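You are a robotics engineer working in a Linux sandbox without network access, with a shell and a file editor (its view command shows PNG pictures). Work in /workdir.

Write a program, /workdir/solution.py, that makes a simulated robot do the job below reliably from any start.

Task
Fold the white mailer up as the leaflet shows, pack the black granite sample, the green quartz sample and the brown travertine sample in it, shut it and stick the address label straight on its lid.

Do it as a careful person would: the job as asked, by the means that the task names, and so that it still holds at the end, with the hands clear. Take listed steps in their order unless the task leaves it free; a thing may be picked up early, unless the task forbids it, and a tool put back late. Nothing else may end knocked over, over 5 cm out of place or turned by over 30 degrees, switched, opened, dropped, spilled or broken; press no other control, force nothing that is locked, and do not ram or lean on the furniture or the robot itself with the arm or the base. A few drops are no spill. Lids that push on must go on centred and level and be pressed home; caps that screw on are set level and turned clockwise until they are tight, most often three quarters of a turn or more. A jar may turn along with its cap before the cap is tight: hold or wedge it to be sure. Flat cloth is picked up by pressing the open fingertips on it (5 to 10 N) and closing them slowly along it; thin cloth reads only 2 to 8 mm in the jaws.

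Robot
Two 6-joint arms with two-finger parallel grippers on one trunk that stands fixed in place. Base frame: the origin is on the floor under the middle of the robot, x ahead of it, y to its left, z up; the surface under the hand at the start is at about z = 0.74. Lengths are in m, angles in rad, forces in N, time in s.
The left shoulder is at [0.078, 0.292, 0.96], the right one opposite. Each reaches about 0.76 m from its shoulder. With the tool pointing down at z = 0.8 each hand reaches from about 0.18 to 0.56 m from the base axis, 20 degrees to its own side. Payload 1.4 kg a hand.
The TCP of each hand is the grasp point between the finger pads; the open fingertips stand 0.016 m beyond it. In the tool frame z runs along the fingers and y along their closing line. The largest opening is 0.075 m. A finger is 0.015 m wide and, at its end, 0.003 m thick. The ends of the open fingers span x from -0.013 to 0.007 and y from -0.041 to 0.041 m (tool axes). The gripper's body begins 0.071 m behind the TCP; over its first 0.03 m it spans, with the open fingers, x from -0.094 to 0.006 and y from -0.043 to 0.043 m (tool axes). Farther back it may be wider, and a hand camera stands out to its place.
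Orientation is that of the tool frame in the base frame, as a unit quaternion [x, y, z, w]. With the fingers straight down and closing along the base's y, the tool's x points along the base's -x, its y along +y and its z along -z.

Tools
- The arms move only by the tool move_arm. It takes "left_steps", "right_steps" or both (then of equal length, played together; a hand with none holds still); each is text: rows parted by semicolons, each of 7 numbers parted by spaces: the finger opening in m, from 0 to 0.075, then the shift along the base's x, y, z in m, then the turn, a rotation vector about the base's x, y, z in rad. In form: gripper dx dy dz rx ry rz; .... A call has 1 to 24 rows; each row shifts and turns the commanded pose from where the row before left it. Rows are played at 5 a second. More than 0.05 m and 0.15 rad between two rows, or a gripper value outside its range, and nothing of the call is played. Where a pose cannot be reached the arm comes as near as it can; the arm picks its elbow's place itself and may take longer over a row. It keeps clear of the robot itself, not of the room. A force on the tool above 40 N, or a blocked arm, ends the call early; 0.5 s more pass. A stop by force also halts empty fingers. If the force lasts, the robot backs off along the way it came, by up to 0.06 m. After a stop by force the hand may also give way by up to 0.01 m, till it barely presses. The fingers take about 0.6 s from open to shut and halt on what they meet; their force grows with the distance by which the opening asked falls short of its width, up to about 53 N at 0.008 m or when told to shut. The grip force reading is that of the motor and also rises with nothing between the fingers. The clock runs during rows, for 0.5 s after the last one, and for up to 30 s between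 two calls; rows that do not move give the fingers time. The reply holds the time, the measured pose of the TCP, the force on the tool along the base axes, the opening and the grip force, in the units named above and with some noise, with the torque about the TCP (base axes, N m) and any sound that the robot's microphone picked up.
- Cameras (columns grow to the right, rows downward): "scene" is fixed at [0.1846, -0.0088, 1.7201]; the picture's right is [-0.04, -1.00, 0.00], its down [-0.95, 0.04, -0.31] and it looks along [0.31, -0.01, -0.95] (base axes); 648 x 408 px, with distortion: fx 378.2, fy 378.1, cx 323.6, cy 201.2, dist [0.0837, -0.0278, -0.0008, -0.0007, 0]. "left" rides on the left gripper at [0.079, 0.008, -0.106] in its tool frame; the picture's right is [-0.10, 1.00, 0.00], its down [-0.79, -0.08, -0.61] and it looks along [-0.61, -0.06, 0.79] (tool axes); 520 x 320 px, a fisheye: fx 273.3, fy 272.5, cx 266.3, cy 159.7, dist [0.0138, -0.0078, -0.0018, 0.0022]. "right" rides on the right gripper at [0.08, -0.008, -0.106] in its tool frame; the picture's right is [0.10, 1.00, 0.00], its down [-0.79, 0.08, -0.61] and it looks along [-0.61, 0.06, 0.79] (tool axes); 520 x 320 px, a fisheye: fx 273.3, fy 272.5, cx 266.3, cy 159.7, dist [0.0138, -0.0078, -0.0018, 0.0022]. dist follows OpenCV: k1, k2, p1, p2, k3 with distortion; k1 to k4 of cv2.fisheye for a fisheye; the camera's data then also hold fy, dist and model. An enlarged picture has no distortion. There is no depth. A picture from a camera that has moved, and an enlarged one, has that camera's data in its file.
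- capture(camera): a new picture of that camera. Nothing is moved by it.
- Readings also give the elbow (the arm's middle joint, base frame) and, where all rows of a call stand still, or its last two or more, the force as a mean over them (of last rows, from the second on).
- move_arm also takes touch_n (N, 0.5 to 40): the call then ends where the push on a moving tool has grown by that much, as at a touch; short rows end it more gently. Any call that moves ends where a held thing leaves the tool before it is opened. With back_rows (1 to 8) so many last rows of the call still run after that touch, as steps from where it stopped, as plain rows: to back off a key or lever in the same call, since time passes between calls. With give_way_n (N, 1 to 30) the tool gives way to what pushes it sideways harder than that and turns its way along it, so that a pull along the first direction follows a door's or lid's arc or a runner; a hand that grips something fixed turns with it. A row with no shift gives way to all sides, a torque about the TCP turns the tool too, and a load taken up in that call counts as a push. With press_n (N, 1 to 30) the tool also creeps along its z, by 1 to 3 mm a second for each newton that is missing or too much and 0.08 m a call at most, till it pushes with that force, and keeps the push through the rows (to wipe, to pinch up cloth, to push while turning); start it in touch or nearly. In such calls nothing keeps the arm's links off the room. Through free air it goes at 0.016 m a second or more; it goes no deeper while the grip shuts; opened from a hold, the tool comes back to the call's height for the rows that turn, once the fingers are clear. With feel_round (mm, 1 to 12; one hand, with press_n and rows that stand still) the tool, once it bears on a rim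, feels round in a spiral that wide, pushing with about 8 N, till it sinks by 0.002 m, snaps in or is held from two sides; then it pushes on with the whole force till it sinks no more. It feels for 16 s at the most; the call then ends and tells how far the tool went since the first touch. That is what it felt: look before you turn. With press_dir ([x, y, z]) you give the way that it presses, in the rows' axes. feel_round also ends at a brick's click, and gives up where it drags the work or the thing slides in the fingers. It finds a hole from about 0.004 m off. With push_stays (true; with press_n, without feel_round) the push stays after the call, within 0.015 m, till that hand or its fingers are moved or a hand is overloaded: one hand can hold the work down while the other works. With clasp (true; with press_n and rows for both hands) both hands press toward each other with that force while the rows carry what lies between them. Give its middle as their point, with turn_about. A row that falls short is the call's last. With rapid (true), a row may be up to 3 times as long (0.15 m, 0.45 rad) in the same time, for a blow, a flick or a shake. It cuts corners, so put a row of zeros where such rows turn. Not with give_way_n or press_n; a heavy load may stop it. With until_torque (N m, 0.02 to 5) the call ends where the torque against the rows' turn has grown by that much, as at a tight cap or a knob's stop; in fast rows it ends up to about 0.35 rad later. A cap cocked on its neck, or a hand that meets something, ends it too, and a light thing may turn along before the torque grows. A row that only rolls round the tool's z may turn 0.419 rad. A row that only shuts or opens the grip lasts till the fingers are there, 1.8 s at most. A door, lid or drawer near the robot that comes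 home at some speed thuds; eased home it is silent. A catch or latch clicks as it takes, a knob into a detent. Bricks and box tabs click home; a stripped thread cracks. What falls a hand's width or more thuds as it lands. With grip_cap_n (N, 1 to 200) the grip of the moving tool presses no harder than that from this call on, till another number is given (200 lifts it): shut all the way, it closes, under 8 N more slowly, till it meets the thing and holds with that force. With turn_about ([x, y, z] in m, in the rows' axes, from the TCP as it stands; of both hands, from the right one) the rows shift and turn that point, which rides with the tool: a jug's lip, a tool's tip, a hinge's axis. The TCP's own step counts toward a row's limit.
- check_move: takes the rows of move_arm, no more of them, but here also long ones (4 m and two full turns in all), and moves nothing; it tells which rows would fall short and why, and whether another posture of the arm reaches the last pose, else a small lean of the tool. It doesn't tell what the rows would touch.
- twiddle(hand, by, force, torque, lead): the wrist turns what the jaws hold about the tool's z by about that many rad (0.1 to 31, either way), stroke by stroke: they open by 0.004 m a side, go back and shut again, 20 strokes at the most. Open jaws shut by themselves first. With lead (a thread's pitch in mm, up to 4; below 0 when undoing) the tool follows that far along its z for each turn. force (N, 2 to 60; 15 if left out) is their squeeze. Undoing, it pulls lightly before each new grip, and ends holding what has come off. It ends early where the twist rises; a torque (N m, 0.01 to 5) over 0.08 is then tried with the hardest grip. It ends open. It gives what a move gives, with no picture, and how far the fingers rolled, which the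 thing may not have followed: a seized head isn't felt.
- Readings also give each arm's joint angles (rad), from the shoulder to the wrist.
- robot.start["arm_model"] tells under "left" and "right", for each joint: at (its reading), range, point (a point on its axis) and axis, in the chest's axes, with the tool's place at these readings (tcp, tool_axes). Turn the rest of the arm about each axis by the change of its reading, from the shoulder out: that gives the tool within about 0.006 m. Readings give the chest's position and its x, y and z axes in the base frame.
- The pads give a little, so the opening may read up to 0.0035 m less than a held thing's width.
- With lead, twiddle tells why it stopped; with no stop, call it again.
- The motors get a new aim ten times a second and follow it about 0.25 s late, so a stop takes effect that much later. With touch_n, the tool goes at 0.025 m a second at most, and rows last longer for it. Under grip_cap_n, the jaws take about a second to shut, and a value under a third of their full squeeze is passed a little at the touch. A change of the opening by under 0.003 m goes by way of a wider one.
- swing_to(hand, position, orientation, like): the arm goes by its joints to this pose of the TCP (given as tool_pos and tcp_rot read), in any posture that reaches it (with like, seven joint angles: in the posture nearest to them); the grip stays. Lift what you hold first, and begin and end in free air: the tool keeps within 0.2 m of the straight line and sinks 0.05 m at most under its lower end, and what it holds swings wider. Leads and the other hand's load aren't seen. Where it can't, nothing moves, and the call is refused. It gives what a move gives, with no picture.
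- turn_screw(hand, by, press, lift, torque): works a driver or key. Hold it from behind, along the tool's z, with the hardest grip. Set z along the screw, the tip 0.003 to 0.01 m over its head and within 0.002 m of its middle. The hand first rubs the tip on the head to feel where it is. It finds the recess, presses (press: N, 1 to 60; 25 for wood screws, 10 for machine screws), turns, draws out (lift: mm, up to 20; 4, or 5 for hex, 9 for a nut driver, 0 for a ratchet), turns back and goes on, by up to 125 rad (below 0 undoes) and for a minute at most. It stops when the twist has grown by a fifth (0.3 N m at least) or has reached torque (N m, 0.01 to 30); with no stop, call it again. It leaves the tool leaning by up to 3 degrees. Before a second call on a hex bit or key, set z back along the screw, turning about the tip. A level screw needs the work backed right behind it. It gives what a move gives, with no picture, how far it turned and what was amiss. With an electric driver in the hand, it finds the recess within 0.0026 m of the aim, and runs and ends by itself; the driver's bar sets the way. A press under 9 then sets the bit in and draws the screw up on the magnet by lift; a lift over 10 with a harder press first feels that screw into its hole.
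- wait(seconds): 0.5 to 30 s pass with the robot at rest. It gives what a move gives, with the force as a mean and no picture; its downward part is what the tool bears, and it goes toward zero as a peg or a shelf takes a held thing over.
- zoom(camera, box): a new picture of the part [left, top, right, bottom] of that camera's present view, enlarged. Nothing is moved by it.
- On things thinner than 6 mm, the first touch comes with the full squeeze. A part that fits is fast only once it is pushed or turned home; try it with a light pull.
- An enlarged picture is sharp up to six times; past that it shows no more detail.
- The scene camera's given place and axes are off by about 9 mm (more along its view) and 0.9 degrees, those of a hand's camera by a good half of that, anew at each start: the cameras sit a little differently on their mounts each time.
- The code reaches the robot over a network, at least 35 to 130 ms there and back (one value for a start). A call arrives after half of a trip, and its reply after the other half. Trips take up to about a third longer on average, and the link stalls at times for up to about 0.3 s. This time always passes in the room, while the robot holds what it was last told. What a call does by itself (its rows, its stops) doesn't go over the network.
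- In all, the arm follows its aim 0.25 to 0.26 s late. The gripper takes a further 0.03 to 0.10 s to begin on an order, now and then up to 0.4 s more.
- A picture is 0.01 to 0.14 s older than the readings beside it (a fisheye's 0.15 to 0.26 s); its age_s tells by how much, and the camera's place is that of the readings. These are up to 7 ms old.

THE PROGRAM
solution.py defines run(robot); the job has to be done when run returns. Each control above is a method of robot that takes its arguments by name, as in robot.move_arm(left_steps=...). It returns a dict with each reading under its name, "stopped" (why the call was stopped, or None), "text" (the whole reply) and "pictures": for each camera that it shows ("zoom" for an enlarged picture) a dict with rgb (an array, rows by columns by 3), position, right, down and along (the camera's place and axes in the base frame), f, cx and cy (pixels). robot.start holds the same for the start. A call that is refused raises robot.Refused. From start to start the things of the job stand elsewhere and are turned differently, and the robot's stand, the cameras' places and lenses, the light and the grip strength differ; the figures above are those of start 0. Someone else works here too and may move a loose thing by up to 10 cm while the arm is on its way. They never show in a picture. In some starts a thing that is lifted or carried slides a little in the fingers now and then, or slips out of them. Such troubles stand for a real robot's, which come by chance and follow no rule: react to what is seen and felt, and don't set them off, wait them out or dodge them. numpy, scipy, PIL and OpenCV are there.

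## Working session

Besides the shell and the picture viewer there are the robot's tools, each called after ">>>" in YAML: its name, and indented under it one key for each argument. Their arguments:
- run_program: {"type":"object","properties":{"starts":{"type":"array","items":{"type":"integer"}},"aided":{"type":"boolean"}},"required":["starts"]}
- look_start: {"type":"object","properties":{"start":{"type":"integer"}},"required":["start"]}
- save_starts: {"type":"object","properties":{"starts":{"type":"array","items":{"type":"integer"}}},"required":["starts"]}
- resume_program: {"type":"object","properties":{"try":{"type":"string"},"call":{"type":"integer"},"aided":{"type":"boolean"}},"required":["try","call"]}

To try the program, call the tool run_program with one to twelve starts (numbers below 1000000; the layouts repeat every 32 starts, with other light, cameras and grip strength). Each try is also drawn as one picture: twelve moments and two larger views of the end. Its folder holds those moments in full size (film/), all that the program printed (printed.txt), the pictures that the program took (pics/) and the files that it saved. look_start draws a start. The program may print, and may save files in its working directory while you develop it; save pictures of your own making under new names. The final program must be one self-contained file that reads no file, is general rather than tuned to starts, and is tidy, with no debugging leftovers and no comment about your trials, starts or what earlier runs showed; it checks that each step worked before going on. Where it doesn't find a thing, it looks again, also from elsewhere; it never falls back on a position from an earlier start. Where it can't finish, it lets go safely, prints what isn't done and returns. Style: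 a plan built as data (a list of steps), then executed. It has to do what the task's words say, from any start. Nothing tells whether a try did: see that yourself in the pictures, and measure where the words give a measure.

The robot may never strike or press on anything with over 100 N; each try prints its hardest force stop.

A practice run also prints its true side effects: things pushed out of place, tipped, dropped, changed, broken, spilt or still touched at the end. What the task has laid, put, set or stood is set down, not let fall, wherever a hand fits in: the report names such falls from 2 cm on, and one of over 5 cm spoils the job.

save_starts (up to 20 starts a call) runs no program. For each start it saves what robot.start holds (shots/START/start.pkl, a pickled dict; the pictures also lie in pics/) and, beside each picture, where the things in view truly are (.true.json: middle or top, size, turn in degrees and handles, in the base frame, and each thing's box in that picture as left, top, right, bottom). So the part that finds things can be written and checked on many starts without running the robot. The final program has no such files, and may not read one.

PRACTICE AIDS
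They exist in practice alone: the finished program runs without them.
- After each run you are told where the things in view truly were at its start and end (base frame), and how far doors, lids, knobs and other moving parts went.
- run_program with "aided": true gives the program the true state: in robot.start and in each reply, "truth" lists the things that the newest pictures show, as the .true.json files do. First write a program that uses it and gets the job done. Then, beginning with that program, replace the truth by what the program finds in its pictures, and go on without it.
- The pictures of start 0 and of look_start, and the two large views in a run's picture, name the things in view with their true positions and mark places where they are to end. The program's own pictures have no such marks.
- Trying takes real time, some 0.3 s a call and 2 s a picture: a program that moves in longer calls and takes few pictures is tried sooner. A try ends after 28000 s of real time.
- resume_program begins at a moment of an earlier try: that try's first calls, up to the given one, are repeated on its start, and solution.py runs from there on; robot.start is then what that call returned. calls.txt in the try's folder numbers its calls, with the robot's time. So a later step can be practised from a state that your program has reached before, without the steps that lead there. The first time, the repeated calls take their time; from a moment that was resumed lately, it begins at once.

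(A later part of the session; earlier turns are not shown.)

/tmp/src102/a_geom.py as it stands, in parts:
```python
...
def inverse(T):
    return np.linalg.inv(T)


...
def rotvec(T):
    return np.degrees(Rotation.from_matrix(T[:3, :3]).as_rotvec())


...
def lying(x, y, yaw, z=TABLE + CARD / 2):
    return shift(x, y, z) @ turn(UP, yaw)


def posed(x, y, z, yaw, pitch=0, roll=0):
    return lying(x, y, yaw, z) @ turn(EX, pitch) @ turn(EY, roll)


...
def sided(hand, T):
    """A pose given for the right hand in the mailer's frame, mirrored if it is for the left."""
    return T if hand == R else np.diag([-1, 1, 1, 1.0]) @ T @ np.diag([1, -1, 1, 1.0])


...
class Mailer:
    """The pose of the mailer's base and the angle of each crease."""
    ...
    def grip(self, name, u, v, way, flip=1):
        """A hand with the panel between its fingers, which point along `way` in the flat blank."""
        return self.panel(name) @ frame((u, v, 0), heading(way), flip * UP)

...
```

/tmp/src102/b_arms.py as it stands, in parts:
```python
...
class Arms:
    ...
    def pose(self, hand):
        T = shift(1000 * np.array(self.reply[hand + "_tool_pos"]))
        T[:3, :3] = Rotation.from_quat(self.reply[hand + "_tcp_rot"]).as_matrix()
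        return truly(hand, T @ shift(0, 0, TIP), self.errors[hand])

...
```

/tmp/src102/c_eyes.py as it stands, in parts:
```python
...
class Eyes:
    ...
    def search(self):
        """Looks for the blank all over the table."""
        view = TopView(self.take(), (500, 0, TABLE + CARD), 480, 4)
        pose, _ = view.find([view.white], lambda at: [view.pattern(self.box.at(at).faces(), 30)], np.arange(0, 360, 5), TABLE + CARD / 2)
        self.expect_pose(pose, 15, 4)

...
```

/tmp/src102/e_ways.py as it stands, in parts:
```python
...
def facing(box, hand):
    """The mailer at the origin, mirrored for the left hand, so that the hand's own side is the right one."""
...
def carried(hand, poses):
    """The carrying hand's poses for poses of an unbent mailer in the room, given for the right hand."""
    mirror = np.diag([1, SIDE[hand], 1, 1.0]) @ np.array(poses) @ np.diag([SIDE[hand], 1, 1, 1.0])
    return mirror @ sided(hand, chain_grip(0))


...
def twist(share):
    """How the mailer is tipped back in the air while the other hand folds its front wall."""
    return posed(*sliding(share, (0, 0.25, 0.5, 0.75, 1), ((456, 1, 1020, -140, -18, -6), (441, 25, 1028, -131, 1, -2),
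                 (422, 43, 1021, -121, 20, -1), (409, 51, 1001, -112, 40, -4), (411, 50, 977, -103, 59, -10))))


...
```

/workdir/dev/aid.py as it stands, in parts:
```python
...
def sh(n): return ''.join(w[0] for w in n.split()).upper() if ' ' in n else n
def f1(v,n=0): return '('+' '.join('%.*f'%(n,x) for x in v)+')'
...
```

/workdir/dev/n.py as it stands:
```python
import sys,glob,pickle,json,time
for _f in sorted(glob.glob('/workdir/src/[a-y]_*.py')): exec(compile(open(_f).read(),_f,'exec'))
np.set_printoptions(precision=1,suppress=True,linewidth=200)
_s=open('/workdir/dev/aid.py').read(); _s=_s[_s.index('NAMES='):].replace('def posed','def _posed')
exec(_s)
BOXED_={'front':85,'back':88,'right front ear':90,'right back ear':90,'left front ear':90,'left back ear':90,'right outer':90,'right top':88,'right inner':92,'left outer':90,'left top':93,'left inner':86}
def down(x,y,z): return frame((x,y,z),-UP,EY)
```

```bash
cd /workdir; ls runs/102_start50 | head -30; grep "table (" runs/102_start50/log.txt | cut -c1-300; grep -E "stone black" runs/102_start50/log.txt | head; tail -5 runs/102_start50/printed.txt; tail -3 runs/102_start49/printed.txt; sed -n 380,392p runs/102_start50/calls.txt | cut -c1-250
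```

```text
calls.txt
ck_030.pkl
ck_040.pkl
ck_041.pkl
ck_042.pkl
ck_043.pkl
ck_050.pkl
ck_051.pkl
ck_060.pkl
ck_061.pkl
ck_062.pkl
ck_070.pkl
film
film.png
keys.txt
log.txt
looks.pkl
pics
printed.txt
solution.py
[56 78s] table (220 -351) (934 372) leaflet 714 carrier right stuck [] slide 2 start(390 30 -96) twist(20 0 0) topple(340 -15 -12) sides(390 60 -95) gr>l15(515 320) bl>l30(599 320) br>l30(623 200)
[87 122s] table (220 -351) (934 372) leaflet 714 carrier right stuck [] slide 2 start(390 30 -96) twist(20 0 0) topple(340 -15 -12) sides(390 45 -95) br>l30(599 308)
[72 111s] stone black left True (331 312) err(4 1 -1)
[85 122s] stone black scene True (276 326) err(5 -2 1)
[368 623s] == 70 pack_stone black granite sample cpu61 wall1229
[371 626s] stone black scene False (276 326) err(5 -2 1)
[375 634s] stone black scene True (275 326) err(4 -2 1)
[379 640s] stone black left True (273 328) err(2 -0 1)
[389 652s] == 70 pack_stone black granite sample cpu64 wall1272
[390 652s] stone black scene False (273 328) err(-43 -203 51)
[392 652s] stone black scene False (273 328) err(-43 -203 51)
[401 670s] stone black left True (664 289) err(348 -242 -66)
380 641.4 s move_arm
381 642.1 s move_arm
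382 644.0 s move_arm
383 644.8 s move_arm
384 646.1 s move_arm
385 647.3 s move_arm
386 648.3 s move_arm
387 648.4 s capture
388 652.2 s move_arm
389 652.3 s zoom
390 652.5 s zoom
391 652.9 s zoom
392 653.1 s zoom
```

```bash
cd /workdir; grep -n "== 3[45]" runs/102_start53/log.txt; python3 dev/bx.py 102 53 112 165 | cut -c1-200; sed -n 1,110p src/e_ways.py
```

```text
84:[87 133s] == 34 slide_blank cpu21 wall249
123:[111 161s] == 35 fold_ends cpu23 wall316
227:[180 304s] == 34 slide_blank cpu47 wall660
252:[203 336s] == 34 slide_blank cpu62 wall726
112 R(28 -22 72) d(1 0 0 0) F(1 1 0) g0 | P=370 28 742 -98 0 0
114 look r 0.98  (370 28 -98) err (-13 5 1)  0.3s
115 R(27 -22 72) d(0 1 0 0) F(1 -1 0) g0 |
116 R(26 -22 14) d(-1 1 0 0) F(2 0 0) g0 |
117 R(27 -22 12) d(0 1 -1 0) F(-1 0 1) g0 |
118 R(27 -24 2) d(0 0 0 0) F(0 2 2) g0 |
119 R(28 -23 0) d(-2 0 -2 1) F(7 0 20) g0 | P=371 31 742 -98 0 0
120 L(-223 -35 62) d(0 1 0 0) F(0 -3 0) g60 |
122 look l 0.95  (371 31 -98) err (-13 5 1)  0.3s
123 L(-225 -35 62) d(1 1 0 0) F(1 0 0) g60 |
124 L(-224 -36 16) d(1 -1 2 0) F(0 0 2) g60 |
125 L(-225 -36 14) d(0 -1 0 0) F(-1 -2 0) g60 |
126 L(-225 -36 2) d(0 0 0 0) F(-1 0 1) g60 |
127 L(-207 -36 28) d(-17 -1 -1 4) F(-5 0 -1) g60.3 | LO=2 LT=8 LI=7
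128 L(-206 -18 24) d(-19 1 -2 4) F(-6 -2 2) g60.3 | LT=11 LI=11
130 L(-184 -17 40) d(-4 -3 -3 0) F(1 -2 1) g60 | LO=8 LT=4 LI=4
131 L(-194 -16 24) d(-2 0 -1 0) F(3 -4 1) g24.9 |
132 L(-193 -16 24) d(-2 0 -1 0) F(-1 1 1) g2 | LT=10 LI=10 P=371 33 742 -98 0 0
133 R(33 -26 90) d(3 -2 -12 1) F(0 0 -1) g0 |
134 R(482 -23 178) d(1 1 0 0) F(-1 -2 -2) g0 |
135 L(-140 -13 322) d(-4 -2 -3 1) F(2 -4 -2) g2 | LO=-4 LT=-9 LI=-9 P=357 -46 929 -98 0 50
136 L(-158 31 320) d(-1 2 -7 1) F(1 0 0) g2 | LO=-9 LT=-15 LI=-19 P=431 3 949 -41 -18 50
137 L(-157 29 330) d(-1 1 2 0) F(-2 -1 -2) g2 | P=432 3 959 -41 -17 50
138 R(63 -159 274) d(2 1 0 0) F(2 1 1) g74.5 | RO=-2
140 aloft 0.91 model err (27 -9 44) seen err (-8 2 2) (-0 0 1)
141 R(25 -174 232) d(-1 0 0 0) F(1 1 2) g74.5 |
142 R(25 -107 210) d(-1 -1 -2 0) F(-1 -2 0) g74.5 |
143 R(22 -107 212) d(-1 1 0 1) F(-1 0 1) g2.3 | LO=-12 LT=-12 RT=-2 P=436 1 963 -41 -17 49
144 R(32 -104 252) d(-1 0 0 0) F(-1 0 -2) g2.3 | LO=-5 LT=-7 LI=-15 P=459 -6 992 -41 -18 33
145 L(-185 -75 286) d(0 0 2 1) F(0 -1 -2) g2 R(50 -28 228) d(-3 0 -1 1) F(0 -3 -1) g2.3 | front=132 LT=-3 LI=-11 P=472 -35 988 -78 58 25
147 L(-186 -48 310) d(1 0 3 1) F(1 2 0) g2 R(55 -63 228) d(-1 0 -1 0) F(1 2 1) g2.3 | front=85 LO=-3 LT=-7 LI=-15 P=467 -24 988 -65 30 28
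148 R(70 -77 230) d(-3 -1 0 0) F(0 1 1) g40.3 | front=77 LO=-6 LT=-12 LI=-20 P=472 -4 965 -65 30 40
149 R(105 -111 278) d(-1 0 -2 0) F(0 1 2) g40.3 |
150 R(314 -359 180) d(0 -1 2 1) F(1 2 0) g40.3 |
151 L(-117 79 372) d(0 0 1 0) F(0 -3 -1) g2 | LO=-4 LT=-8 LI=-16 P=310 10 980 -51 -34 63
152 L(-116 81 370) d(0 0 0 0) F(1 1 0) g2 |
154 L(204 25 112) d(-4 -14 11 7) F(2 -1 2) g2 | back=114 lid=10 flap=5 LO=2 LT=2 LI=16 P=494 14 852 121 -40 173
156 L(-174 34 298) d(3 1 6 3) F(-2 0 -1) g2 | back=55 LO=-30 LT=-5 LI=-3 P=201 -15 996 -100 -45 40
157 L(-108 -20 376) d(1 1 3 1) F(-2 3 1) g2 | LO=-27 LI=-9 P=359 80 968 -107 5 71
158 L(-191 -11 40) d(0 1 5 1) F(3 -1 2) g2 | LO=2 LT=7 LI=12 P=310 139 756 -108 -10 3
159 L(-191 -12 26) d(0 -1 2 0) F(-2 -1 0) g2 | LI=14 P=310 139 751 -108 -9 0
160 L(-236 -36 24) d(0 2 -1 0) F(2 0 2) g44.1 | back=50 LO=-6 P=321 142 776 -107 -36 2
161 L(-238 -36 114) d(2 1 -1 0) F(-4 2 -1) g44.1 | P=327 139 787 -105 -52 2


# ---------------------------------------------------------------- the hands' ways
# Each is given for the right hand on a mailer at the origin; `placed` carries it over to either hand.

FLAT = Mailer(np.eye(4))
CHAIN = ("outer", "top", "inner")
CHAIN_END = 237.3
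SCOOP_GAP = 60
WEIGHT, CREASE_STIFFNESS = 0.75, 570


def up(height, T):
    return shift(0, 0, height) @ T


def behind(distance, T):
    return T @ shift(0, 0, -distance)


def facing(box, hand):
    """The mailer at the origin, mirrored for the left hand, so that the hand's own side is the right one."""
    def other_side(name):
        first = name.split()[0]
        return name.replace(first, OTHER[first]) if hand == L and first in SIDE else name

    return Mailer(np.eye(4), {other_side(name): angle for name, angle in box.angles.items()})


def placed(box, hand, poses):
    return box.pose @ sided(hand, np.array(poses))


def sliding(x, keys, rows):
    """The row for x, between rows that hold at the keys."""
    return [np.interp(x, keys, column) for column in zip(*rows)]


def scoop(inward, height, lean=6, skew=-11, swing=16, corner=-6):
    """The outer finger at the end of the flat side chain: it drags the edge up, then wriggles under it."""
    return (shift(CHAIN_END - inward, -5, height - CARD / 2) @ turn(EY, lean) @ turn(UP, swing) @ turn(EX, skew)
            @ frame((0, 0, 0), -UP, -EX) @ shift(-corner, SCOOP_GAP / 2, 0))


SCOOP_UP = [scoop(19, -2), scoop(22, 26)]
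SCOOP_UNDER = [scoop(22, 26, 7, 30, 16), scoop(22, 26, 7, 30, -14), scoop(22, 28, 25, 0, -12, 6), scoop(23, 29, 45, 0, 0, 6)]
SCOOP_GRIP = [scoop(25, 26, 64, 0, 0, 6), scoop(45, 18, 64, 0, 0, 6)]


def chain_grip(bend=1.0):
    return FLAT.bent({"right outer": 8 * bend, "right top": 9 * bend, "right inner": 9 * bend}).grip("right inner", 194, 0, 180, 1)


def chain_arc():
    """Grips on a side chain as the blank is raised while its far end stays on the table."""
    return np.array([shift(-inward, 0, height) @ chain_grip() for inward, height in ((0, 10), (17, 90), (50, 170), (100, 250), (135, 300))])


def chain_push(angle):
    """The outer finger behind the side chain as it stands at an angle."""
    lean, = sliding(angle, (30, 60, 102), [(50,), (40,), (10,)])
    at = (86 + 118 * np.cos(np.radians(angle)), -15, 118 * np.sin(np.radians(angle)))
    return tool(at, lean, -min(28, angle / 2), 0) @ shift(0, SCOOP_GAP / 2, 0)


EAR_LEANS = {"front": ((32, -12, -60), (25, 0, -60), (22, 18, -60)), "back": ((45, 0, -20), (38, -12, -40), (30, -25, -60))}


def ear_push(box, end, angle, behind=5):
    """A fingertip low on the back of an ear, whose wall gives a little while the ear is pushed."""
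    ear, wall = "right %s ear" % end, box.angles[end]
    given = min(wall + 12, max(wall, 93))
    bent = box.bent({ear: angle, end: np.interp(angle, (0, 20, 60, 100), (wall, given, given, wall))})
    low, high = (bent.point(ear, 116, v if end == "back" else -v, -behind) for v in (57, 100))
    return tool(low + (high - low) * max((15 - low[2]) / (high[2] - low[2]), 0.26), *sliding(angle, (0, 75, 150), EAR_LEANS[end]))


def brace(wall, u=83, rise=0):
    """The jaws round both ears of a side, with the palm's edge on the front one."""
    at = FLAT.bent({"front": wall, "right front ear": 90}).point("right front ear", 92, -125.5)
    return tool((u, at[1], at[2] + rise), 0, -45, 0) @ shift(-6, 0, 84)


def ear_grip(wall, ear=94):
    at = FLAT.bent({"back": wall, "right back ear": ear}).point("right back ear", 106, 101)
    return tool(at, 0, max(-50, -50 + (92 - wall) * 0.9), 0)


def ears_spread(angle):
    """The fingers pushing both ears in like swinging doors, and their gap."""
    sine, cosine = np.sin(np.radians(angle - 90)), np.cos(np.radians(angle - 90))
    return tool((80 - 40 * sine + 7 * cosine, 0, 42), 42, -10, 90), np.clip(2 * (54 - 40 * cosine - 6 * sine), 28, WIDE)


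def roll(u, height, lean, gap=WIDE):
    """The inner finger on the side chain, which it lays over the ears and curls down inside."""
    return tool((u, -5, height), lean, -25, 0) @ shift(0, -gap / 2, 0)


ROLL_OVER = [roll(200, 85, 30), roll(125, 122, 25), roll(88, 132, 20), roll(55, 125, 20), roll(33, 106, 20), roll(22, 80, 20)]
ROLL_OUTSIDE = ROLL_OVER[0] @ shift(0, -30, 0)
ROLL_AGAIN = [roll(150, 100, 40), roll(110, 100, 40), roll(70, 102, 38), roll(35, 98, 32), ROLL_OVER[-1]]
CURL_GAPS = (75, 58, 44, 32, 24)
ROLL_DOWN = [roll(78 + 57 * np.cos(np.radians(angle)), 79 + 57 * np.sin(np.radians(angle)), lean, gap)
             for angle, lean, gap in zip((200, 220, 235, 248, 254), (12, 5, 0, 0, 0), CURL_GAPS)]
SIDE_SEAT, SIDE_GRIP = tool((80, 6, 25), 0, -32, 0), tool((80, -12, 45), 0, -32, 0)
BASE_HOLDS = [tool((u, v, CARD / 2), out, ahead, spin) for u, v in ((15, 0), (35, 0), (30, -10))
              for out in (15, 25, 35) for ahead in (-25, -12, 0) for spin in (30, 50, 70, 90)]
```

```bash
cd /workdir; sed -n 120,193p src/e_ways.py; grep -n "def " src/c_eyes.py; grep -h "aloft" runs/102_start*/log.txt runs/099_start*/log.txt | cut -c1-100
```

```text
def wing_grip(box, wing, lid, slant):
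    return box.bent({"right wing": wing, "lid": lid}).grip("right wing", 116.3, 204.5, 180 + slant, 1)


def lid_push(box, lid, behind=6):
    at = box.bent({"lid": lid}).point("lid", 0, np.interp(lid, (40, 62), (214.5, 202.5)), -behind)
    return tool(at, 45, -12, 0)


def flap_fold(box, lid, flap):
    """The fingers' flank on the flap's end; a push there does not close the lid."""
    along, tilt = sliding(flap, (50, 80, 96, 116), ((19, 5), (19, 5), (17, 12), (15, 30)))
    at = box.bent({"lid": lid, "flap": flap}).point("flap", 2, 301, -2)
    return tool(at - along * np.roll(heading(45 + tilt), 1), 10, -tilt, 0) @ shift(6, 0, 0)


def flap_push(box, lid, flap, behind=3):
    """A fingertip on the back of the creased flap."""
    at = box.bent({"lid": lid, "flap": flap}).point("flap", 2, 278, -behind)
    return tool(at, 14, -np.interp(lid + flap, (105, 157, 175), (22, 44, 50)), 0)


def label_pinch(height, pitch, flip, slant=0, along=-27):
    """The jaws above and below the near end of a label whose middle is at the origin."""
    return shift(0, along, height) @ turn(UP, slant) @ frame((0, 0, 0), EY - UP * np.tan(np.radians(pitch)), flip * UP)


ON_LID = shift(18, 0, 74)


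def dab(u, v):
    return tool((u, v, 0), 25, 0, 90)


def carried(hand, poses):
    """The carrying hand's poses for poses of an unbent mailer in the room, given for the right hand."""
    mirror = np.diag([1, SIDE[hand], 1, 1.0]) @ np.array(poses) @ np.diag([SIDE[hand], 1, 1, 1.0])
    return mirror @ sided(hand, chain_grip(0))


def hanging(box, hand, grip, give=1):
    """The mailer as it hangs from a hand on its side chain, whose creases give under its weight."""
    def held(box):
        return box.at(grip @ inverse(sided(hand, facing(box, hand).grip("right inner", 194, 0, 180, 1))))

    weight = WEIGHT / len(box.points())
    for _ in range(4):
        box, angles = held(box), {}
        for crease in (hand + " " + name for name in CHAIN):
            levers = box.points([name for name in PANELS if hangs_on(name, crease)]) - box.point(crease, *PANELS[crease][1])
            moment = weight * np.cross(levers.sum(0), UP) @ box.pose[:3, 1] * -SIDE[hand]
            angles[crease] = give * np.degrees(moment / CREASE_STIFFNESS)
        box = box.bent(angles)
    return held(box)


def twist(share):
    """How the mailer is tipped back in the air while the other hand folds its front wall."""
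    return posed(*sliding(share, (0, 0.25, 0.5, 0.75, 1), ((456, 1, 1020, -140, -18, -6), (441, 25, 1028, -131, 1, -2),
                 (422, 43, 1021, -121, 20, -1), (409, 51, 1001, -112, 40, -4), (411, 50, 977, -103, 59, -10))))


def front_grip(box):
    return box.grip("front", 50, -96, 90, -1)


def toppled(ahead, height, yaw, slope, pitch):
    """The base tipped forward about the back wall's crease, while the lid bears on the table."""
    return lying(ahead, 0, yaw, TABLE + height) @ turn(EY, -slope) @ turn(EX, pitch) @ shift(0, -54, 0)


TOPPLE = [toppled(*row) for row in ((50, 270, -94, 20, -45), (35, 170, -91, 16, -50), (10, 100, -89, 12, -58), (0, 70, -87, 10, -75),
                                    (0, 55, -86, 8, -95), (0, 45, -86, 8, -115), (0, 45, -86, 8, -135), (0, 45, -86, 8, -145))]
RIGHTING = [toppled(*row) for row in ((0, 50, -86, 8, -115), (0, 60, -86, 10, -90), (0, 110, -88, 14, -70), (20, 200, -94, 18, -40))]
8:    def __init__(self, shot, camera="scene"):
19:    def pixels(self, points):
33:    def blot(self, hand, balls):
44:    def shows(self, pixels):
47:    def sample(self, image, pixels):
52:    def edges_near(self, pixels, normals, reach, plain, steep):
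78:def match(gains, offsets, strengths, noise, start, tries):
94:def rim_of(name):
112:def card_before(panels, eye, points):
123:def mailer_edges(box, eye):
151:def edge_ways(layers, faint):
160:    def __init__(self, picture, middle, reach, grain):
171:    def cover(self, shapes, rim=0):
180:    def pattern(self, shapes, rim):
186:    def outline(self, shapes):
192:    def find(self, fields, patterns, yaws, height, reach=np.inf):
217:    def __init__(self, robot, arms):
228:    def camera_pose(self, picture, errors):
235:    def take(self, camera="scene", around=None):
250:    def _edges(self, picture, box):
260:    def _gains(self, picture, box, errors, points, slopes, names):
262:        def turning(axis, about):
278:    def _fit(self, pictures):
284:        def state():
314:    def _likeness(self, pictures, box, panels):
327:    def _scan(self):
339:    def _accept(self, box, errors, doubt):
344:    def _forget(self, index, spread):
348:    def expect(self, angles, spread=10, or_as_before=False):
357:    def fix(self, angles):
362:    def expect_pose(self, pose, slide, twist, tilt=0.2):
366:    def search(self):
372:    def search_round(self, pose, reach, twist):
374:        def patterns(at):
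382:    def look(self, *hands, slide=6, tilt=0.2, creep=2.5, least=0.38):
403:    def look_aloft(self, guesses, hand):
414:    def learn_fingertips(self, hand, pictures):
419:        def pixel(tip, errors):
[160 265s] aloft 0.94 model err (1 -1 6) seen err (-3 -1 -2) (0 0 -0)
[163 260s] aloft 0.90 model err (13 6 2) seen err (7 5 -1) (-0 -0 0)
[111 170s] aloft 0.91 model err (-1 1 2) seen err (-4 3 1) (-0 1 0)
[258 356s] aloft 0.88 model err (-13 -12 7) seen err (-7 -2 -1) (-0 -0 0)
[421 566s] aloft 0.89 model err (29 -21 48) seen err (-3 -4 1) (-0 0 0)
[126 192s] aloft 0.92 model err (17 -1 2) seen err (10 -2 -2) (-0 -0 -0)
[157 231s] aloft 0.93 model err (11 3 4) seen err (5 1 -2) (-0 -0 -0)
[175 266s] aloft 0.92 model err (-2 -4 5) seen err (-3 -1 -2) (0 -0 -1)
[140 212s] aloft 0.91 model err (27 -9 44) seen err (-8 2 2) (-0 0 1)
[188 269s] aloft 0.87 model err (3 -3 5) seen err (-2 -0 -3) (-0 0 0)
[138 213s] aloft 0.92 model err (6 12 3) seen err (1 4 -2) (0 -0 0)
[117 191s] aloft 0.94 model err (-0 8 3) seen err (-3 4 -2) (-0 -0 0)
[213 328s] aloft 0.49 model err (53 -9 40) seen err (14 -5 9) (-3 -4 2)
[124 182s] aloft 0.93 model err (4 -2 3) seen err (0 0 -2) (0 -0 -0)
[158 238s] aloft 0.93 model err (7 5 4) seen err (2 1 -3) (-0 -0 -0)
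[126 200s] aloft 0.92 model err (4 -5 2) seen err (2 -4 -2) (0 -0 -0)
[214 312s] aloft 0.49 model err (35 -6 46) seen err (3 0 8) (-3 -4 3)
[125 200s] aloft 0.91 model err (4 -1 4) seen err (-2 -1 -2) (0 -0 0)
[125 185s] aloft 0.90 model err (2 5 2) seen err (-2 4 -1) (-0 0 0)
[107 166s] aloft 0.89 model err (-1 4 1) seen err (-4 3 1) (-0 0 0)
[116 180s] aloft 0.91 model err (-13 12 6) seen err (-8 7 1) (0 0 0)
[120 196s] aloft 0.92 model err (1 8 6) seen err (-1 2 -2) (-0 -0 0)
```

```bash
cd /workdir; sed -n 276,413p src/c_eyes.py; grep -n -A8 "^def euler\|^def posed" src/*.py dev/n.py | head -40
```

```text
        return gains

    def _fit(self, pictures):
        """The mailer, errors and doubt that the pictures lead to, and the share of the edges that they bear out."""
        count = len(self.errors)
        root = np.linalg.cholesky(self.doubt + 1e-9 * np.eye(count))
        z = np.zeros(count + 6 * len(pictures))

        def state():
            change = root @ z[:count]
            angles = {name: self.box.angles[name] + more for name, more in zip(CREASES, change[UNKNOWNS["creases"]])}
            return Mailer(self.box.pose @ nudge(change[:6]), angles), self.errors + change

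        for tries, reach in ((48, 2.5), (16, 1), (1, 0.3), (1, 0.1)):
            box, errors = state()
            rows = []
            for k, picture in enumerate(pictures):
                own = slice(count + 6 * k, count + 6 * k + 6)
                shake = np.repeat((0.3, 0.01) if picture.camera == "scene" else (0.8, 0.2), 3)
                pose = self.camera_pose(picture, errors)
                picture.pose = nudge(z[own] * shake, pose[:3, 3]) @ pose
                points, pixels, normals, slopes, plain, steep, names = self._edges(picture, box)
                if len(points) >= 20:
                    gains = np.zeros((len(points), len(z)))
                    gains[:, :count] = self._gains(picture, box, errors, points, slopes, names) @ root
                    gains[:, own] = -np.c_[slopes, np.cross(points - pose[:3, 3], np.radians(slopes))] * shake
                    found = picture.edges_near(pixels, normals, 4 + reach * np.linalg.norm(gains, axis=1), plain, steep)
                    rows.append((gains, *found, np.hypot(0.7, 0.5 * np.linalg.norm(slopes, axis=1)), plain))
            if not rows:
                return self.box, self.errors, self.doubt, 0.0
            gains, offsets, strengths, noise, plain = (np.concatenate(part) for part in zip(*rows))
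            _, sizes, basis = np.linalg.svd(gains, full_matrices=False)
            basis = basis[sizes > 0.05]
            found, weights, agreement = match(gains @ basis.T, offsets, strengths, noise, basis @ z, tries)
            z = found @ basis
        left = np.linalg.inv((gains.T * weights) @ gains + np.eye(len(z)))[:count, :count]
        return *state(), root @ left @ root.T, np.sum(agreement[plain] > 0.2) / (plain.sum() + 8)

    def _likeness(self, pictures, box, panels):
        """How well the pictures bear out some of the panels."""
        total = 0
        for picture in pictures:
            _, pixels, normals, slopes, plain, steep, names = self._edges(picture, box)
            own = np.isin(names, panels)
            if own.any():
                width = 1 + 1.3 * np.linalg.norm(slopes[own], axis=1)
                offsets, strengths = picture.edges_near(pixels[own], normals[own], 3 * width, plain[own], steep[own])
                likely = (strengths * np.exp(-0.5 * (offsets / width[:, None]) ** 2)).max(1)
                total += np.sum((likely - 0.4) * np.where(plain[own], 1, 0.3))
        return total

    def _scan(self):
        """Like _fit for the hands' pictures and a new one, after trying out the angles of the creases that were worked on."""
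        pictures = self.pictures + [self.take(around=self.box.points())]
        left = sorted(self.changed, key=CREASES.index)
        while left:
            crease, box = left.pop(0), self._fit(pictures)[0]
            angles, expected = self.changed[crease]
            panels = [name for name in PANELS if hangs_on(name, crease) and not any(hangs_on(name, other) for other in left)]
            scores = [self._likeness(pictures, box.bent({crease: angle}), panels) for angle in angles]
            self.box = self.box.bent({crease: angles[np.argmax(np.maximum(scores, 0) - np.minimum(np.abs(angles - expected) / 8, 4))]})
        return self._fit(pictures)

    def _accept(self, box, errors, doubt):
        self.box, self.errors, self.doubt = box, errors, doubt
        for hand in SIDE:
            self.arms.correct(hand, errors[UNKNOWNS[hand]][6:])

    def _forget(self, index, spread):
        self.doubt[index], self.doubt[:, index] = 0, 0
        self.doubt[index, index] = np.square(spread)

    def expect(self, angles, spread=10, or_as_before=False):
        """Notes the angles that creases should have now."""
        for crease, angle in angles.items():
            self._forget(6 + CREASES.index(crease), spread)
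            if or_as_before:
                low, high = sorted((angle, self.box.angles[crease]))
                self.changed[crease] = np.arange(max(low - 15, -10), min(high + 25, 96 if crease in ENDS else 180), 2.5), angle
        self.box = self.box.bent(angles)

    def fix(self, angles):
        """Notes the angles that creases keep from now on."""
        self.expect(angles, 1)
        self.loose.update(dict.fromkeys(angles, 0))

    def expect_pose(self, pose, slide, twist, tilt=0.2):
        self.box = self.box.at(pose)
        self._forget(np.arange(6), (slide, slide, 1.5 * tilt, tilt, tilt, twist))

    def search(self):
        """Looks for the blank all over the table."""
        view = TopView(self.take(), (500, 0, TABLE + CARD), 480, 4)
        pose, _ = view.find([view.white], lambda at: [view.pattern(self.box.at(at).faces(), 30)], np.arange(0, 360, 5), TABLE + CARD / 2)
        self.expect_pose(pose, 15, 4)

    def search_round(self, pose, reach, twist):
        """Looks for the mailer round a pose."""
        def patterns(at):
            faces = self.box.at(at).faces()
            return [view.pattern(faces, 30) / 2] + view.outline(faces)

        view = TopView(self.take(), pose[:3, 3], 480, 4)
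        fields = [view.grey, *edge_ways(np.dstack([100 * view.tint, 30 * np.log(view.light + 12)]), 3)]
        self.expect_pose(view.find(fields, patterns, yaw_of(pose) + np.arange(-twist, twist + 1, 5), pose[2, 3], reach)[0], 18, 4)

    def look(self, *hands, slide=6, tilt=0.2, creep=2.5, least=0.38):
        """Finds the mailer on the table again, by the scene camera and the cameras of these hands; False if they do not show it."""
        before = lying(*self.box.pose[:2, 3], yaw_of(self.box.pose))
        self.box = self.box.at(before)
        self._forget([2, 3, 4], 0)
        self.doubt[:22, :22] += np.diag(np.r_[slide, slide, 1.5 * tilt, tilt, tilt, slide / 2, creep * np.array(list(self.loose.values()))] ** 2)
        self.pictures = [self.take(hand) for hand in hands]
        prior = self.box, self.errors, self.doubt.copy()
        found = self._scan()
        for enough, reach, twist in ((0.6, 130, 40), (least, 250, 180)):
            if found[-1] < enough:
                self.search_round(before, reach, twist)
                found = max(found, self._scan(), key=lambda fit: fit[-1] + 0.05 * (fit is found))
        self.support = found[-1]
        if self.support < least:
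            self._accept(*prior)
            return False
        self._accept(*found[:-1])
        self.changed = {}
        return True

    def look_aloft(self, guesses, hand):
        """How the mailer hangs in the air, from some guesses; the first of them if the pictures do not tell."""
        prior = self.box, self.errors, self.doubt.copy()
        pictures, fits = [self.take(hand), self.take(around=np.vstack([box.points() for box in guesses]))], []
        self._forget(np.arange(22), [6, 6, 6, 3, 3, 5] + [3] * 16)
        for self.box in guesses:
            fits.append(self._fit(pictures))
        self._accept(*prior)
        box, _, _, self.support = max(fits, key=lambda fit: fit[-1] + 0.05 * (fit is fits[0]))
        return box if self.support > 0.45 else guesses[0]

src/a_geom.py:89:def posed(x, y, z, yaw, pitch=0, roll=0):
src/a_geom.py-90-    return lying(x, y, yaw, z) @ turn(EX, pitch) @ turn(EY, roll)
src/a_geom.py-91-
src/a_geom.py-92-
src/a_geom.py-93-def between(A, B):
src/a_geom.py-94-    """The shift and the rotation vector that lead from one pose to another."""
src/a_geom.py-95-    return np.r_[(B - A)[:3, 3], rotvec(B @ inverse(A))]
src/a_geom.py-96-
src/a_geom.py-97-
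```

```bash
cd /workdir/dev; cat > /tmp/q.py <<'E'
from n import *
import glob,re
for f in sorted(glob.glob('/workdir/runs/102_start*/log.txt')+glob.glob('/workdir/runs/099_start*/log.txt')):
    Ls=open(f).read().split('\n')
    for i,l in enumerate(Ls):
        if ' aloft ' in l:
            tb=[x for x in Ls[:i] if ' table (' in x][-1]
            hand=re.search(r'carrier (\w+)',tb)[1]; tw=[float(x) for x in re.search(r'twist\((.*?)\)',tb)[1].split()]
            T=[x for x in Ls[:i] if '  T ' in x][-1]; m=re.search(r'T\s+\((.*?)\) \((.*?)\) ?(.*)',T)
            p=[float(x) for x in m[1].split()]; e=[float(x) for x in m[2].split()]
            an=dict(x.rstrip('?').split('=') for x in m[3].split())
            angles={c:float(an.get(sh(c),0)) for c in CREASES}
            M=Mailer(posed(*p,*e),angles)
            H=[x for x in Ls[:i] if re.search(r'\]\s+%s \('%hand[0].upper(),x)][-1]; hp=np.array([float(x) for x in re.search(r'[LR] \((.*?)\)',H)[1].split()])
            G=lying(*tw[:2],tw[2],0)@carried(hand,twist(0))
            nom=M.pose@sided(hand,facing(M,hand).grip("right inner",194,0,180,1))
            G2=G.copy(); G2[:3,3]=hp
            rel=inverse(G2)@nom
            print(f[14:25],hand,f1(G[:3,3]-hp),'shift',f1(rel[:3,3]),'rot',f1(rotvec(rel)),l[-60:], 'DONE' if 'DONE' in ''.join(Ls) else 'fail', [re.search(r'back=\d+',x)[0] for x in Ls[i:] if 'look' in x and 'back=' in x][:1])
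E
python3 - < /tmp/q.py
```

```text
099_start16 left (0 -0 -29) shift (2 -1 -2) rot (-1 4 0) aloft 0.49 model err (53 -9 40) seen err (14 -5 9) (-3 -4 2) fail ['back=67']
099_start17 left (-1 1 -30) shift (-1 -3 -0) rot (-1 0 -1) s] aloft 0.93 model err (4 -2 3) seen err (0 0 -2) (0 -0 -0) fail ['back=61']
099_start18 right (0 -1 -30) shift (-1 0 -4) rot (0 0 -0) s] aloft 0.93 model err (7 5 4) seen err (2 1 -3) (-0 -0 -0) DONE ['back=61']
099_start19 left (-1 -0 -30) shift (0 -2 -5) rot (0 -1 -0) ] aloft 0.92 model err (4 -5 2) seen err (2 -4 -2) (0 -0 -0) DONE ['back=61']
099_start21 left (0 -0 -31) shift (-1 -2 12) rot (0 2 0) ] aloft 0.49 model err (35 -6 46) seen err (3 0 8) (-3 -4 3) fail ['back=64']
099_start22 left (-1 -0 -29) shift (-2 -1 -1) rot (-0 1 0) ] aloft 0.91 model err (4 -1 4) seen err (-2 -1 -2) (0 -0 0) DONE ['back=69']
099_start24 right (0 0 -30) shift (-7 1 -1) rot (0 0 1) 5s] aloft 0.90 model err (2 5 2) seen err (-2 4 -1) (-0 0 0) DONE ['back=67']
099_start25 right (-1 0 -31) shift (-4 6 2) rot (1 0 0) 6s] aloft 0.89 model err (-1 4 1) seen err (-4 3 1) (-0 0 0) DONE ['back=61']
099_start26 right (0 -1 -30) shift (-9 5 -1) rot (0 -3 0) s] aloft 0.91 model err (-13 12 6) seen err (-8 7 1) (0 0 0) DONE ['back=61']
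099_start27 right (0 -1 -30) shift (-11 1 -1) rot (0 1 -0) s] aloft 0.92 model err (1 8 6) seen err (-1 2 -2) (-0 -0 0) DONE ['back=61']
102_start36 right (0 0 -29) shift (-2 3 4) rot (0 0 -0) ] aloft 0.94 model err (1 -1 6) seen err (-3 -1 -2) (0 0 -0) DONE ['back=61']
102_start42 right (-1 0 -29) shift (3 -1 -13) rot (0 0 -0) s] aloft 0.90 model err (13 6 2) seen err (7 5 -1) (-0 -0 0) DONE ['back=61']
102_start44 left (0 -0 -31) shift (-1 -1 4) rot (0 -0 0) 0s] aloft 0.91 model err (-1 1 2) seen err (-4 3 1) (-0 1 0) DONE ['back=60']
102_start47 right (0 0 -29) shift (-6 3 24) rot (0 1 -0) oft 0.88 model err (-13 -12 7) seen err (-7 -2 -1) (-0 -0 0) DONE ['back=61']
102_start48 left (0 -0 -30) shift (-23 -2 7) rot (1 4 0) aloft 0.89 model err (29 -21 48) seen err (-3 -4 1) (-0 0 0) fail ['back=61']
102_start49 left (0 -0 -30) shift (9 3 -11) rot (0 -0 0) loft 0.92 model err (17 -1 2) seen err (10 -2 -2) (-0 -0 -0) DONE ['back=61']
102_start50 right (-1 0 -30) shift (-0 -0 -7) rot (0 1 -0) ] aloft 0.93 model err (11 3 4) seen err (5 1 -2) (-0 -0 -0) fail ['back=62']
102_start52 left (0 -0 -29) shift (-4 -3 0) rot (-1 -1 -0) aloft 0.92 model err (-2 -4 5) seen err (-3 -1 -2) (0 -0 -1) DONE ['back=61']
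102_start53 left (-1 -0 -32) shift (-5 -5 12) rot (-0 1 1) ] aloft 0.91 model err (27 -9 44) seen err (-8 2 2) (-0 0 1) fail ['back=51']
102_start54 left (0 -0 -31) shift (-1 0 -1) rot (-0 -0 1) ] aloft 0.87 model err (3 -3 5) seen err (-2 -0 -3) (-0 0 0) DONE ['back=62']
102_start55 right (0 0 -31) shift (-18 1 -5) rot (-0 3 -0) 3s] aloft 0.92 model err (6 12 3) seen err (1 4 -2) (0 -0 0) fail ['back=61']
102_start59 right (0 0 -31) shift (-10 2 -1) rot (0 1 -0) ] aloft 0.94 model err (-0 8 3) seen err (-3 4 -2) (-0 -0 0) DONE ['back=61']
```

```bash
cd /workdir/dev; cat > /tmp/q.py <<'E'
from n import *
import glob,re
def box(T):
    m=re.search(r'T\s+\((.*?)\) \((.*?)\) ?(.*)',T)
    p=[float(x) for x in m[1].split()]; e=[float(x) for x in m[2].split()]
    an=dict(x.rstrip('?').split('=') for x in m[3].split())
    return Mailer(posed(*p,*e),{c:float(an.get(sh(c),0)) for c in CREASES})
for f in sorted(glob.glob('/workdir/runs/102_start*/log.txt')+glob.glob('/workdir/runs/099_start*/log.txt')):
    Ls=open(f).read().split('\n')
    for i,l in enumerate(Ls):
        if ' aloft ' in l:
            tb=[x for x in Ls[:i] if ' table (' in x][-1]
            hand=re.search(r'carrier (\w+)',tb)[1]; tw=[float(x) for x in re.search(r'topple\((.*?)\)',tb)[1].split()]
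            k=[j for j in range(i,len(Ls)) if '  T ' in Ls[j] and re.search(r'back=(\d+)',Ls[j]) and int(re.search(r'back=(\d+)',Ls[j])[1])>40]
            if not k: continue
            k=k[0]; Ts=[j for j in range(k) if '  T ' in Ls[j]]; out=''
            for j,G in ((Ts[-1],TOPPLE[0]),(k,TOPPLE[-1])):
                M=box(Ls[j]); hp=np.array([float(x) for x in re.search(r'[LR] \((.*?)\)',Ls[j-1])[1].split()])
                G=lying(*tw[:2],tw[2],0)@carried(hand,G); nom=M.pose@sided(hand,facing(M,hand).grip("right inner",194,0,180,1)); G2=G.copy(); G2[:3,3]=hp; rel=inverse(G2)@nom
                out+=' | %s s%s r%s %s'%(f1(G[:3,3]-hp),f1(rel[:3,3]),f1(rotvec(rel)),f1([M.angles[hand+' '+c] for c in CHAIN]))
            print(f[14:17],f[23:25],hand[0],f1(tw),out,'back %d lid %d'%(M.angles['back'],M.angles['lid']),f1(M.pose[:3,3]))
E
python3 - < /tmp/q.py; grep -E "^\[15[1-7] " /workdir/runs/102_start53/log.txt | cut -c1-250; grep "table (" /workdir/runs/102_start53/log.txt | cut -c1-250
```

```text
099 16 l (310 -30 4)  | (1 -0 -1) s(3 -1 -2) r(-1 3 1) (-5 -8 -16) | (-1 1 -5) s(4 -0 -2) r(1 4 3) (2 3 -3) back 124 lid 10 (373 -33 827)
099 17 l (325 0 8)  | (-0 -0 -1) s(1 0 -1) r(0 0 -0) (-6 -9 -9) | (-2 0 -5) s(1 7 1) r(4 2 2) (0 0 0) back 127 lid 8 (383 -1 822)
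099 18 r (325 -30 -20)  | (0 -0 0) s(-2 0 -6) r(0 0 -1) (-6 -9 -9) | (-3 0 -4) s(2 -2 -3) r(-2 2 -3) (0 0 0) back 126 lid 9 (381 -44 821)
099 19 l (340 -30 0)  | (1 0 0) s(-1 -0 -4) r(-1 -0 1) (-5 -9 -9) | (-2 -1 -4) s(-0 4 -3) r(2 2 2) (0 0 0) back 127 lid 9 (392 -34 821)
099 21 l (310 -15 4)  | (1 -0 0) s(-6 -13 6) r(-0 -7 1) (-4 -8 -17) | (-1 2 -3) s(17 -7 5) r(0 7 3) (2 2 2) back 124 lid 10 (402 -25 825)
099 22 l (325 -30 0)  | (0 -1 0) s(-3 -1 -3) r(-0 0 1) (-6 -9 -9) | (-2 0 -3) s(5 0 -3) r(2 2 3) (0 0 0) back 127 lid 8 (384 -35 820)
099 24 r (340 0 -8)  | (1 0 -1) s(-6 1 -4) r(0 1 -0) (-6 -9 -9) | (-1 -0 -4) s(-3 -1 -1) r(-2 3 -2) (0 0 0) back 127 lid 8 (396 -1 819)
099 25 r (310 -15 -16)  | (0 0 0) s(-1 3 -3) r(-0 -0 -1) (-6 -9 -9) | (-2 1 -5) s(5 1 -1) r(-2 2 -3) (0 0 0) back 127 lid 8 (369 -25 821)
099 26 r (325 -15 -12)  | (-0 0 -1) s(-3 3 -5) r(-1 -4 0) (-6 -9 -9) | (-2 1 -4) s(7 7 -5) r(0 5 -3) (0 2 2) back 126 lid 9 (400 -28 821)
099 27 r (385 -60 -20)  | (0 2 0) s(-10 -1 -0) r(0 1 0) (-6 -9 -9) | (-4 3 -4) s(-14 -2 3) r(-0 3 -3) (2 0 0) back 127 lid 9 (433 -69 817)
102 36 r (325 0 -8)  | (-0 -1 -1) s(-2 3 3) r(0 0 -1) (-6 -9 -9) | (0 1 -7) s(6 0 5) r(-2 2 -3) (0 0 0) back 126 lid 9 (384 4 823)
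102 42 r (340 15 -4)  | (-0 0 1) s(6 -8 -9) r(-0 -0 -1) (-6 -9 -9) | (-3 1 -5) s(-7 -8 -6) r(-2 3 -3) (2 0 0) back 127 lid 8 (389 12 822)
102 44 l (340 30 16)  | (0 -0 -1) s(-2 -4 1) r(-1 2 1) (-5 -9 -9) | (-2 -1 -4) s(6 2 4) r(4 4 3) (0 0 0) back 125 lid 9 (409 38 822)
102 47 r (325 15 -4)  | (-0 0 0) s(-4 -0 22) r(-1 0 -1) (-5 -9 -13) | (-3 0 -6) s(-1 2 23) r(-2 3 -3) (2 0 -2) back 126 lid 8 (385 41 819)
102 48 l (310 -30 4)  | (-0 -0 -1) s(-19 -4 5) r(-1 3 1) (-4 -8 -16) | (-1 -0 -5) s(-11 -3 6) r(1 3 3) (0 2 -3) back 127 lid 8 (358 -39 817)
102 49 l (340 15 12)  | (-0 -0 1) s(8 7 -8) r(0 -0 1) (-6 -9 -9) | (-4 -3 -5) s(-1 4 -4) r(1 2 3) (2 0 0) back 126 lid 9 (394 25 823)
102 50 r (340 -15 -12)  | (-0 0 0) s(-0 -4 -5) r(0 -2 -1) (-5 -9 -9) | (-3 1 -3) s(-2 -2 -3) r(-1 -1 -3) (-2 0 0) back 128 lid 9 (384 -21 817)
102 52 l (310 0 8)  | (-0 -0 0) s(-2 -0 -0) r(0 -0 1) (-6 -9 -9) | (-4 -2 -5) s(2 0 0) r(2 2 3) (0 0 0) back 126 lid 8 (369 1 820)
102 53 l (310 -15 4)  | (1 -0 0) s(-11 -12 4) r(-1 -12 0) (-4 -8 -15) | (-14 -3 -11) s(21 -7 -0) r(-0 29 6) (2 2 16) back 114 lid 10 (494 14 852)
102 54 l (325 -30 0)  | (-1 -1 0) s(-4 -2 -4) r(0 -0 1) (-6 -9 -10) | (-4 0 -3) s(4 -4 -3) r(1 2 3) (0 0 0) back 127 lid 8 (386 -35 819)
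102 55 r (340 -30 -20)  | (0 1 -1) s(-19 -2 -3) r(-1 3 -0) (-6 -9 -10) | (-1 0 -5) s(-22 -4 -1) r(-3 5 -3) (0 0 0) back 127 lid 9 (383 -41 815)
102 59 r (385 -45 -16)  | (0 0 -1) s(-10 -2 -3) r(-2 1 0) (-6 -9 -10) | (-4 2 -4) s(-8 -8 2) r(-3 3 -2) (0 0 0) back 127 lid 8 (438 -52 819)
[151 249s]     L (298 151 1113) d (-0 -0 1 0 -0 -0) F (-2 -2 -1) g2.0
[151 249s]   T  (310 10 980) (-51 -34 63) front=77 LO=-4 LT=-8 LI=-16
[152 250s]     L (298 151 1112) d (-0 0 -0 0 -0 0) F (1 0 -0) g2.0
[152 250s]   T  (311 10 979) (-50 -35 63) front=77 LO=-4 LT=-8 LI=-15
[154 257s]     L (368 176 854) d (14 4 11 -2 -5 5) F (-0 2 2) g2.0
[154 257s]   T  (494 14 852) (121 -40 173) front=77 back=114 lid=10 flap=5 LO=2 LT=2 LI=16
[156 277s]     L (265 150 1039) d (0 -3 6 -2 2 1) F (0 2 -1) g2.0
[156 277s]   T  (201 -15 996) (-100 -45 40) front=77 back=55 flap=5? LO=-30 LT=-5 LI=-3
[157 281s]     L (371 189 1118) d (1 -1 3 -0 0 -1) F (3 1 1) g2.0
[157 281s]   T  (359 80 968) (-107 5 71) front=77 back=54 flap=5? LO=-27 LT=-5 LI=-9
[58 79s] table (196 -297) (922 429) leaflet 686 carrier left stuck [] slide 2 start(350 30 -96) twist(20 0 0) topple(310 -15 4) sides(375 135 -85) bl>l30(611 368) br>l30(635 284)
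[180 304s] table (196 -294) (919 432) leaflet 672 carrier left stuck [] slide 2 start(340 30 -96) twist(20 0 0) topple(310 -15 4) sides(375 135 -85)
[203 336s] table (196 -294) (919 432) leaflet 672 carrier left stuck [] slide 2 start(340 30 -96) twist(20 0 0) topple(310 -15 4) sides(375 135 -85)
```

```bash
cd /workdir; cat dev/n.py | cut -c1-220; cat dev/ed.py
```

```text
import sys,glob,pickle,json,time
for _f in sorted(glob.glob('/workdir/src/[a-y]_*.py')): exec(compile(open(_f).read(),_f,'exec'))
np.set_printoptions(precision=1,suppress=True,linewidth=200)
_s=open('/workdir/dev/aid.py').read(); _s=_s[_s.index('NAMES='):].replace('def posed','def _posed')
exec(_s)
BOXED_={'front':85,'back':88,'right front ear':90,'right back ear':90,'left front ear':90,'left back ear':90,'right outer':90,'right top':88,'right inner':92,'left outer':90,'left top':93,'left inner':86}
def down(x,y,z): return frame((x,y,z),-UP,EY)
def edit(p,*pairs):
    p='/workdir/'+p; s=open(p).read()
    for a,b in pairs:
        if isinstance(a,tuple):
            i=s.index(a[0]); j=s.index(a[1],i) if a[1] else len(s); s=s[:i]+b+s[j:]
        else:
            assert s.count(a)==1,(p,a,s.count(a)); s=s.replace(a,b)
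    open(p,'w').write(s)
```

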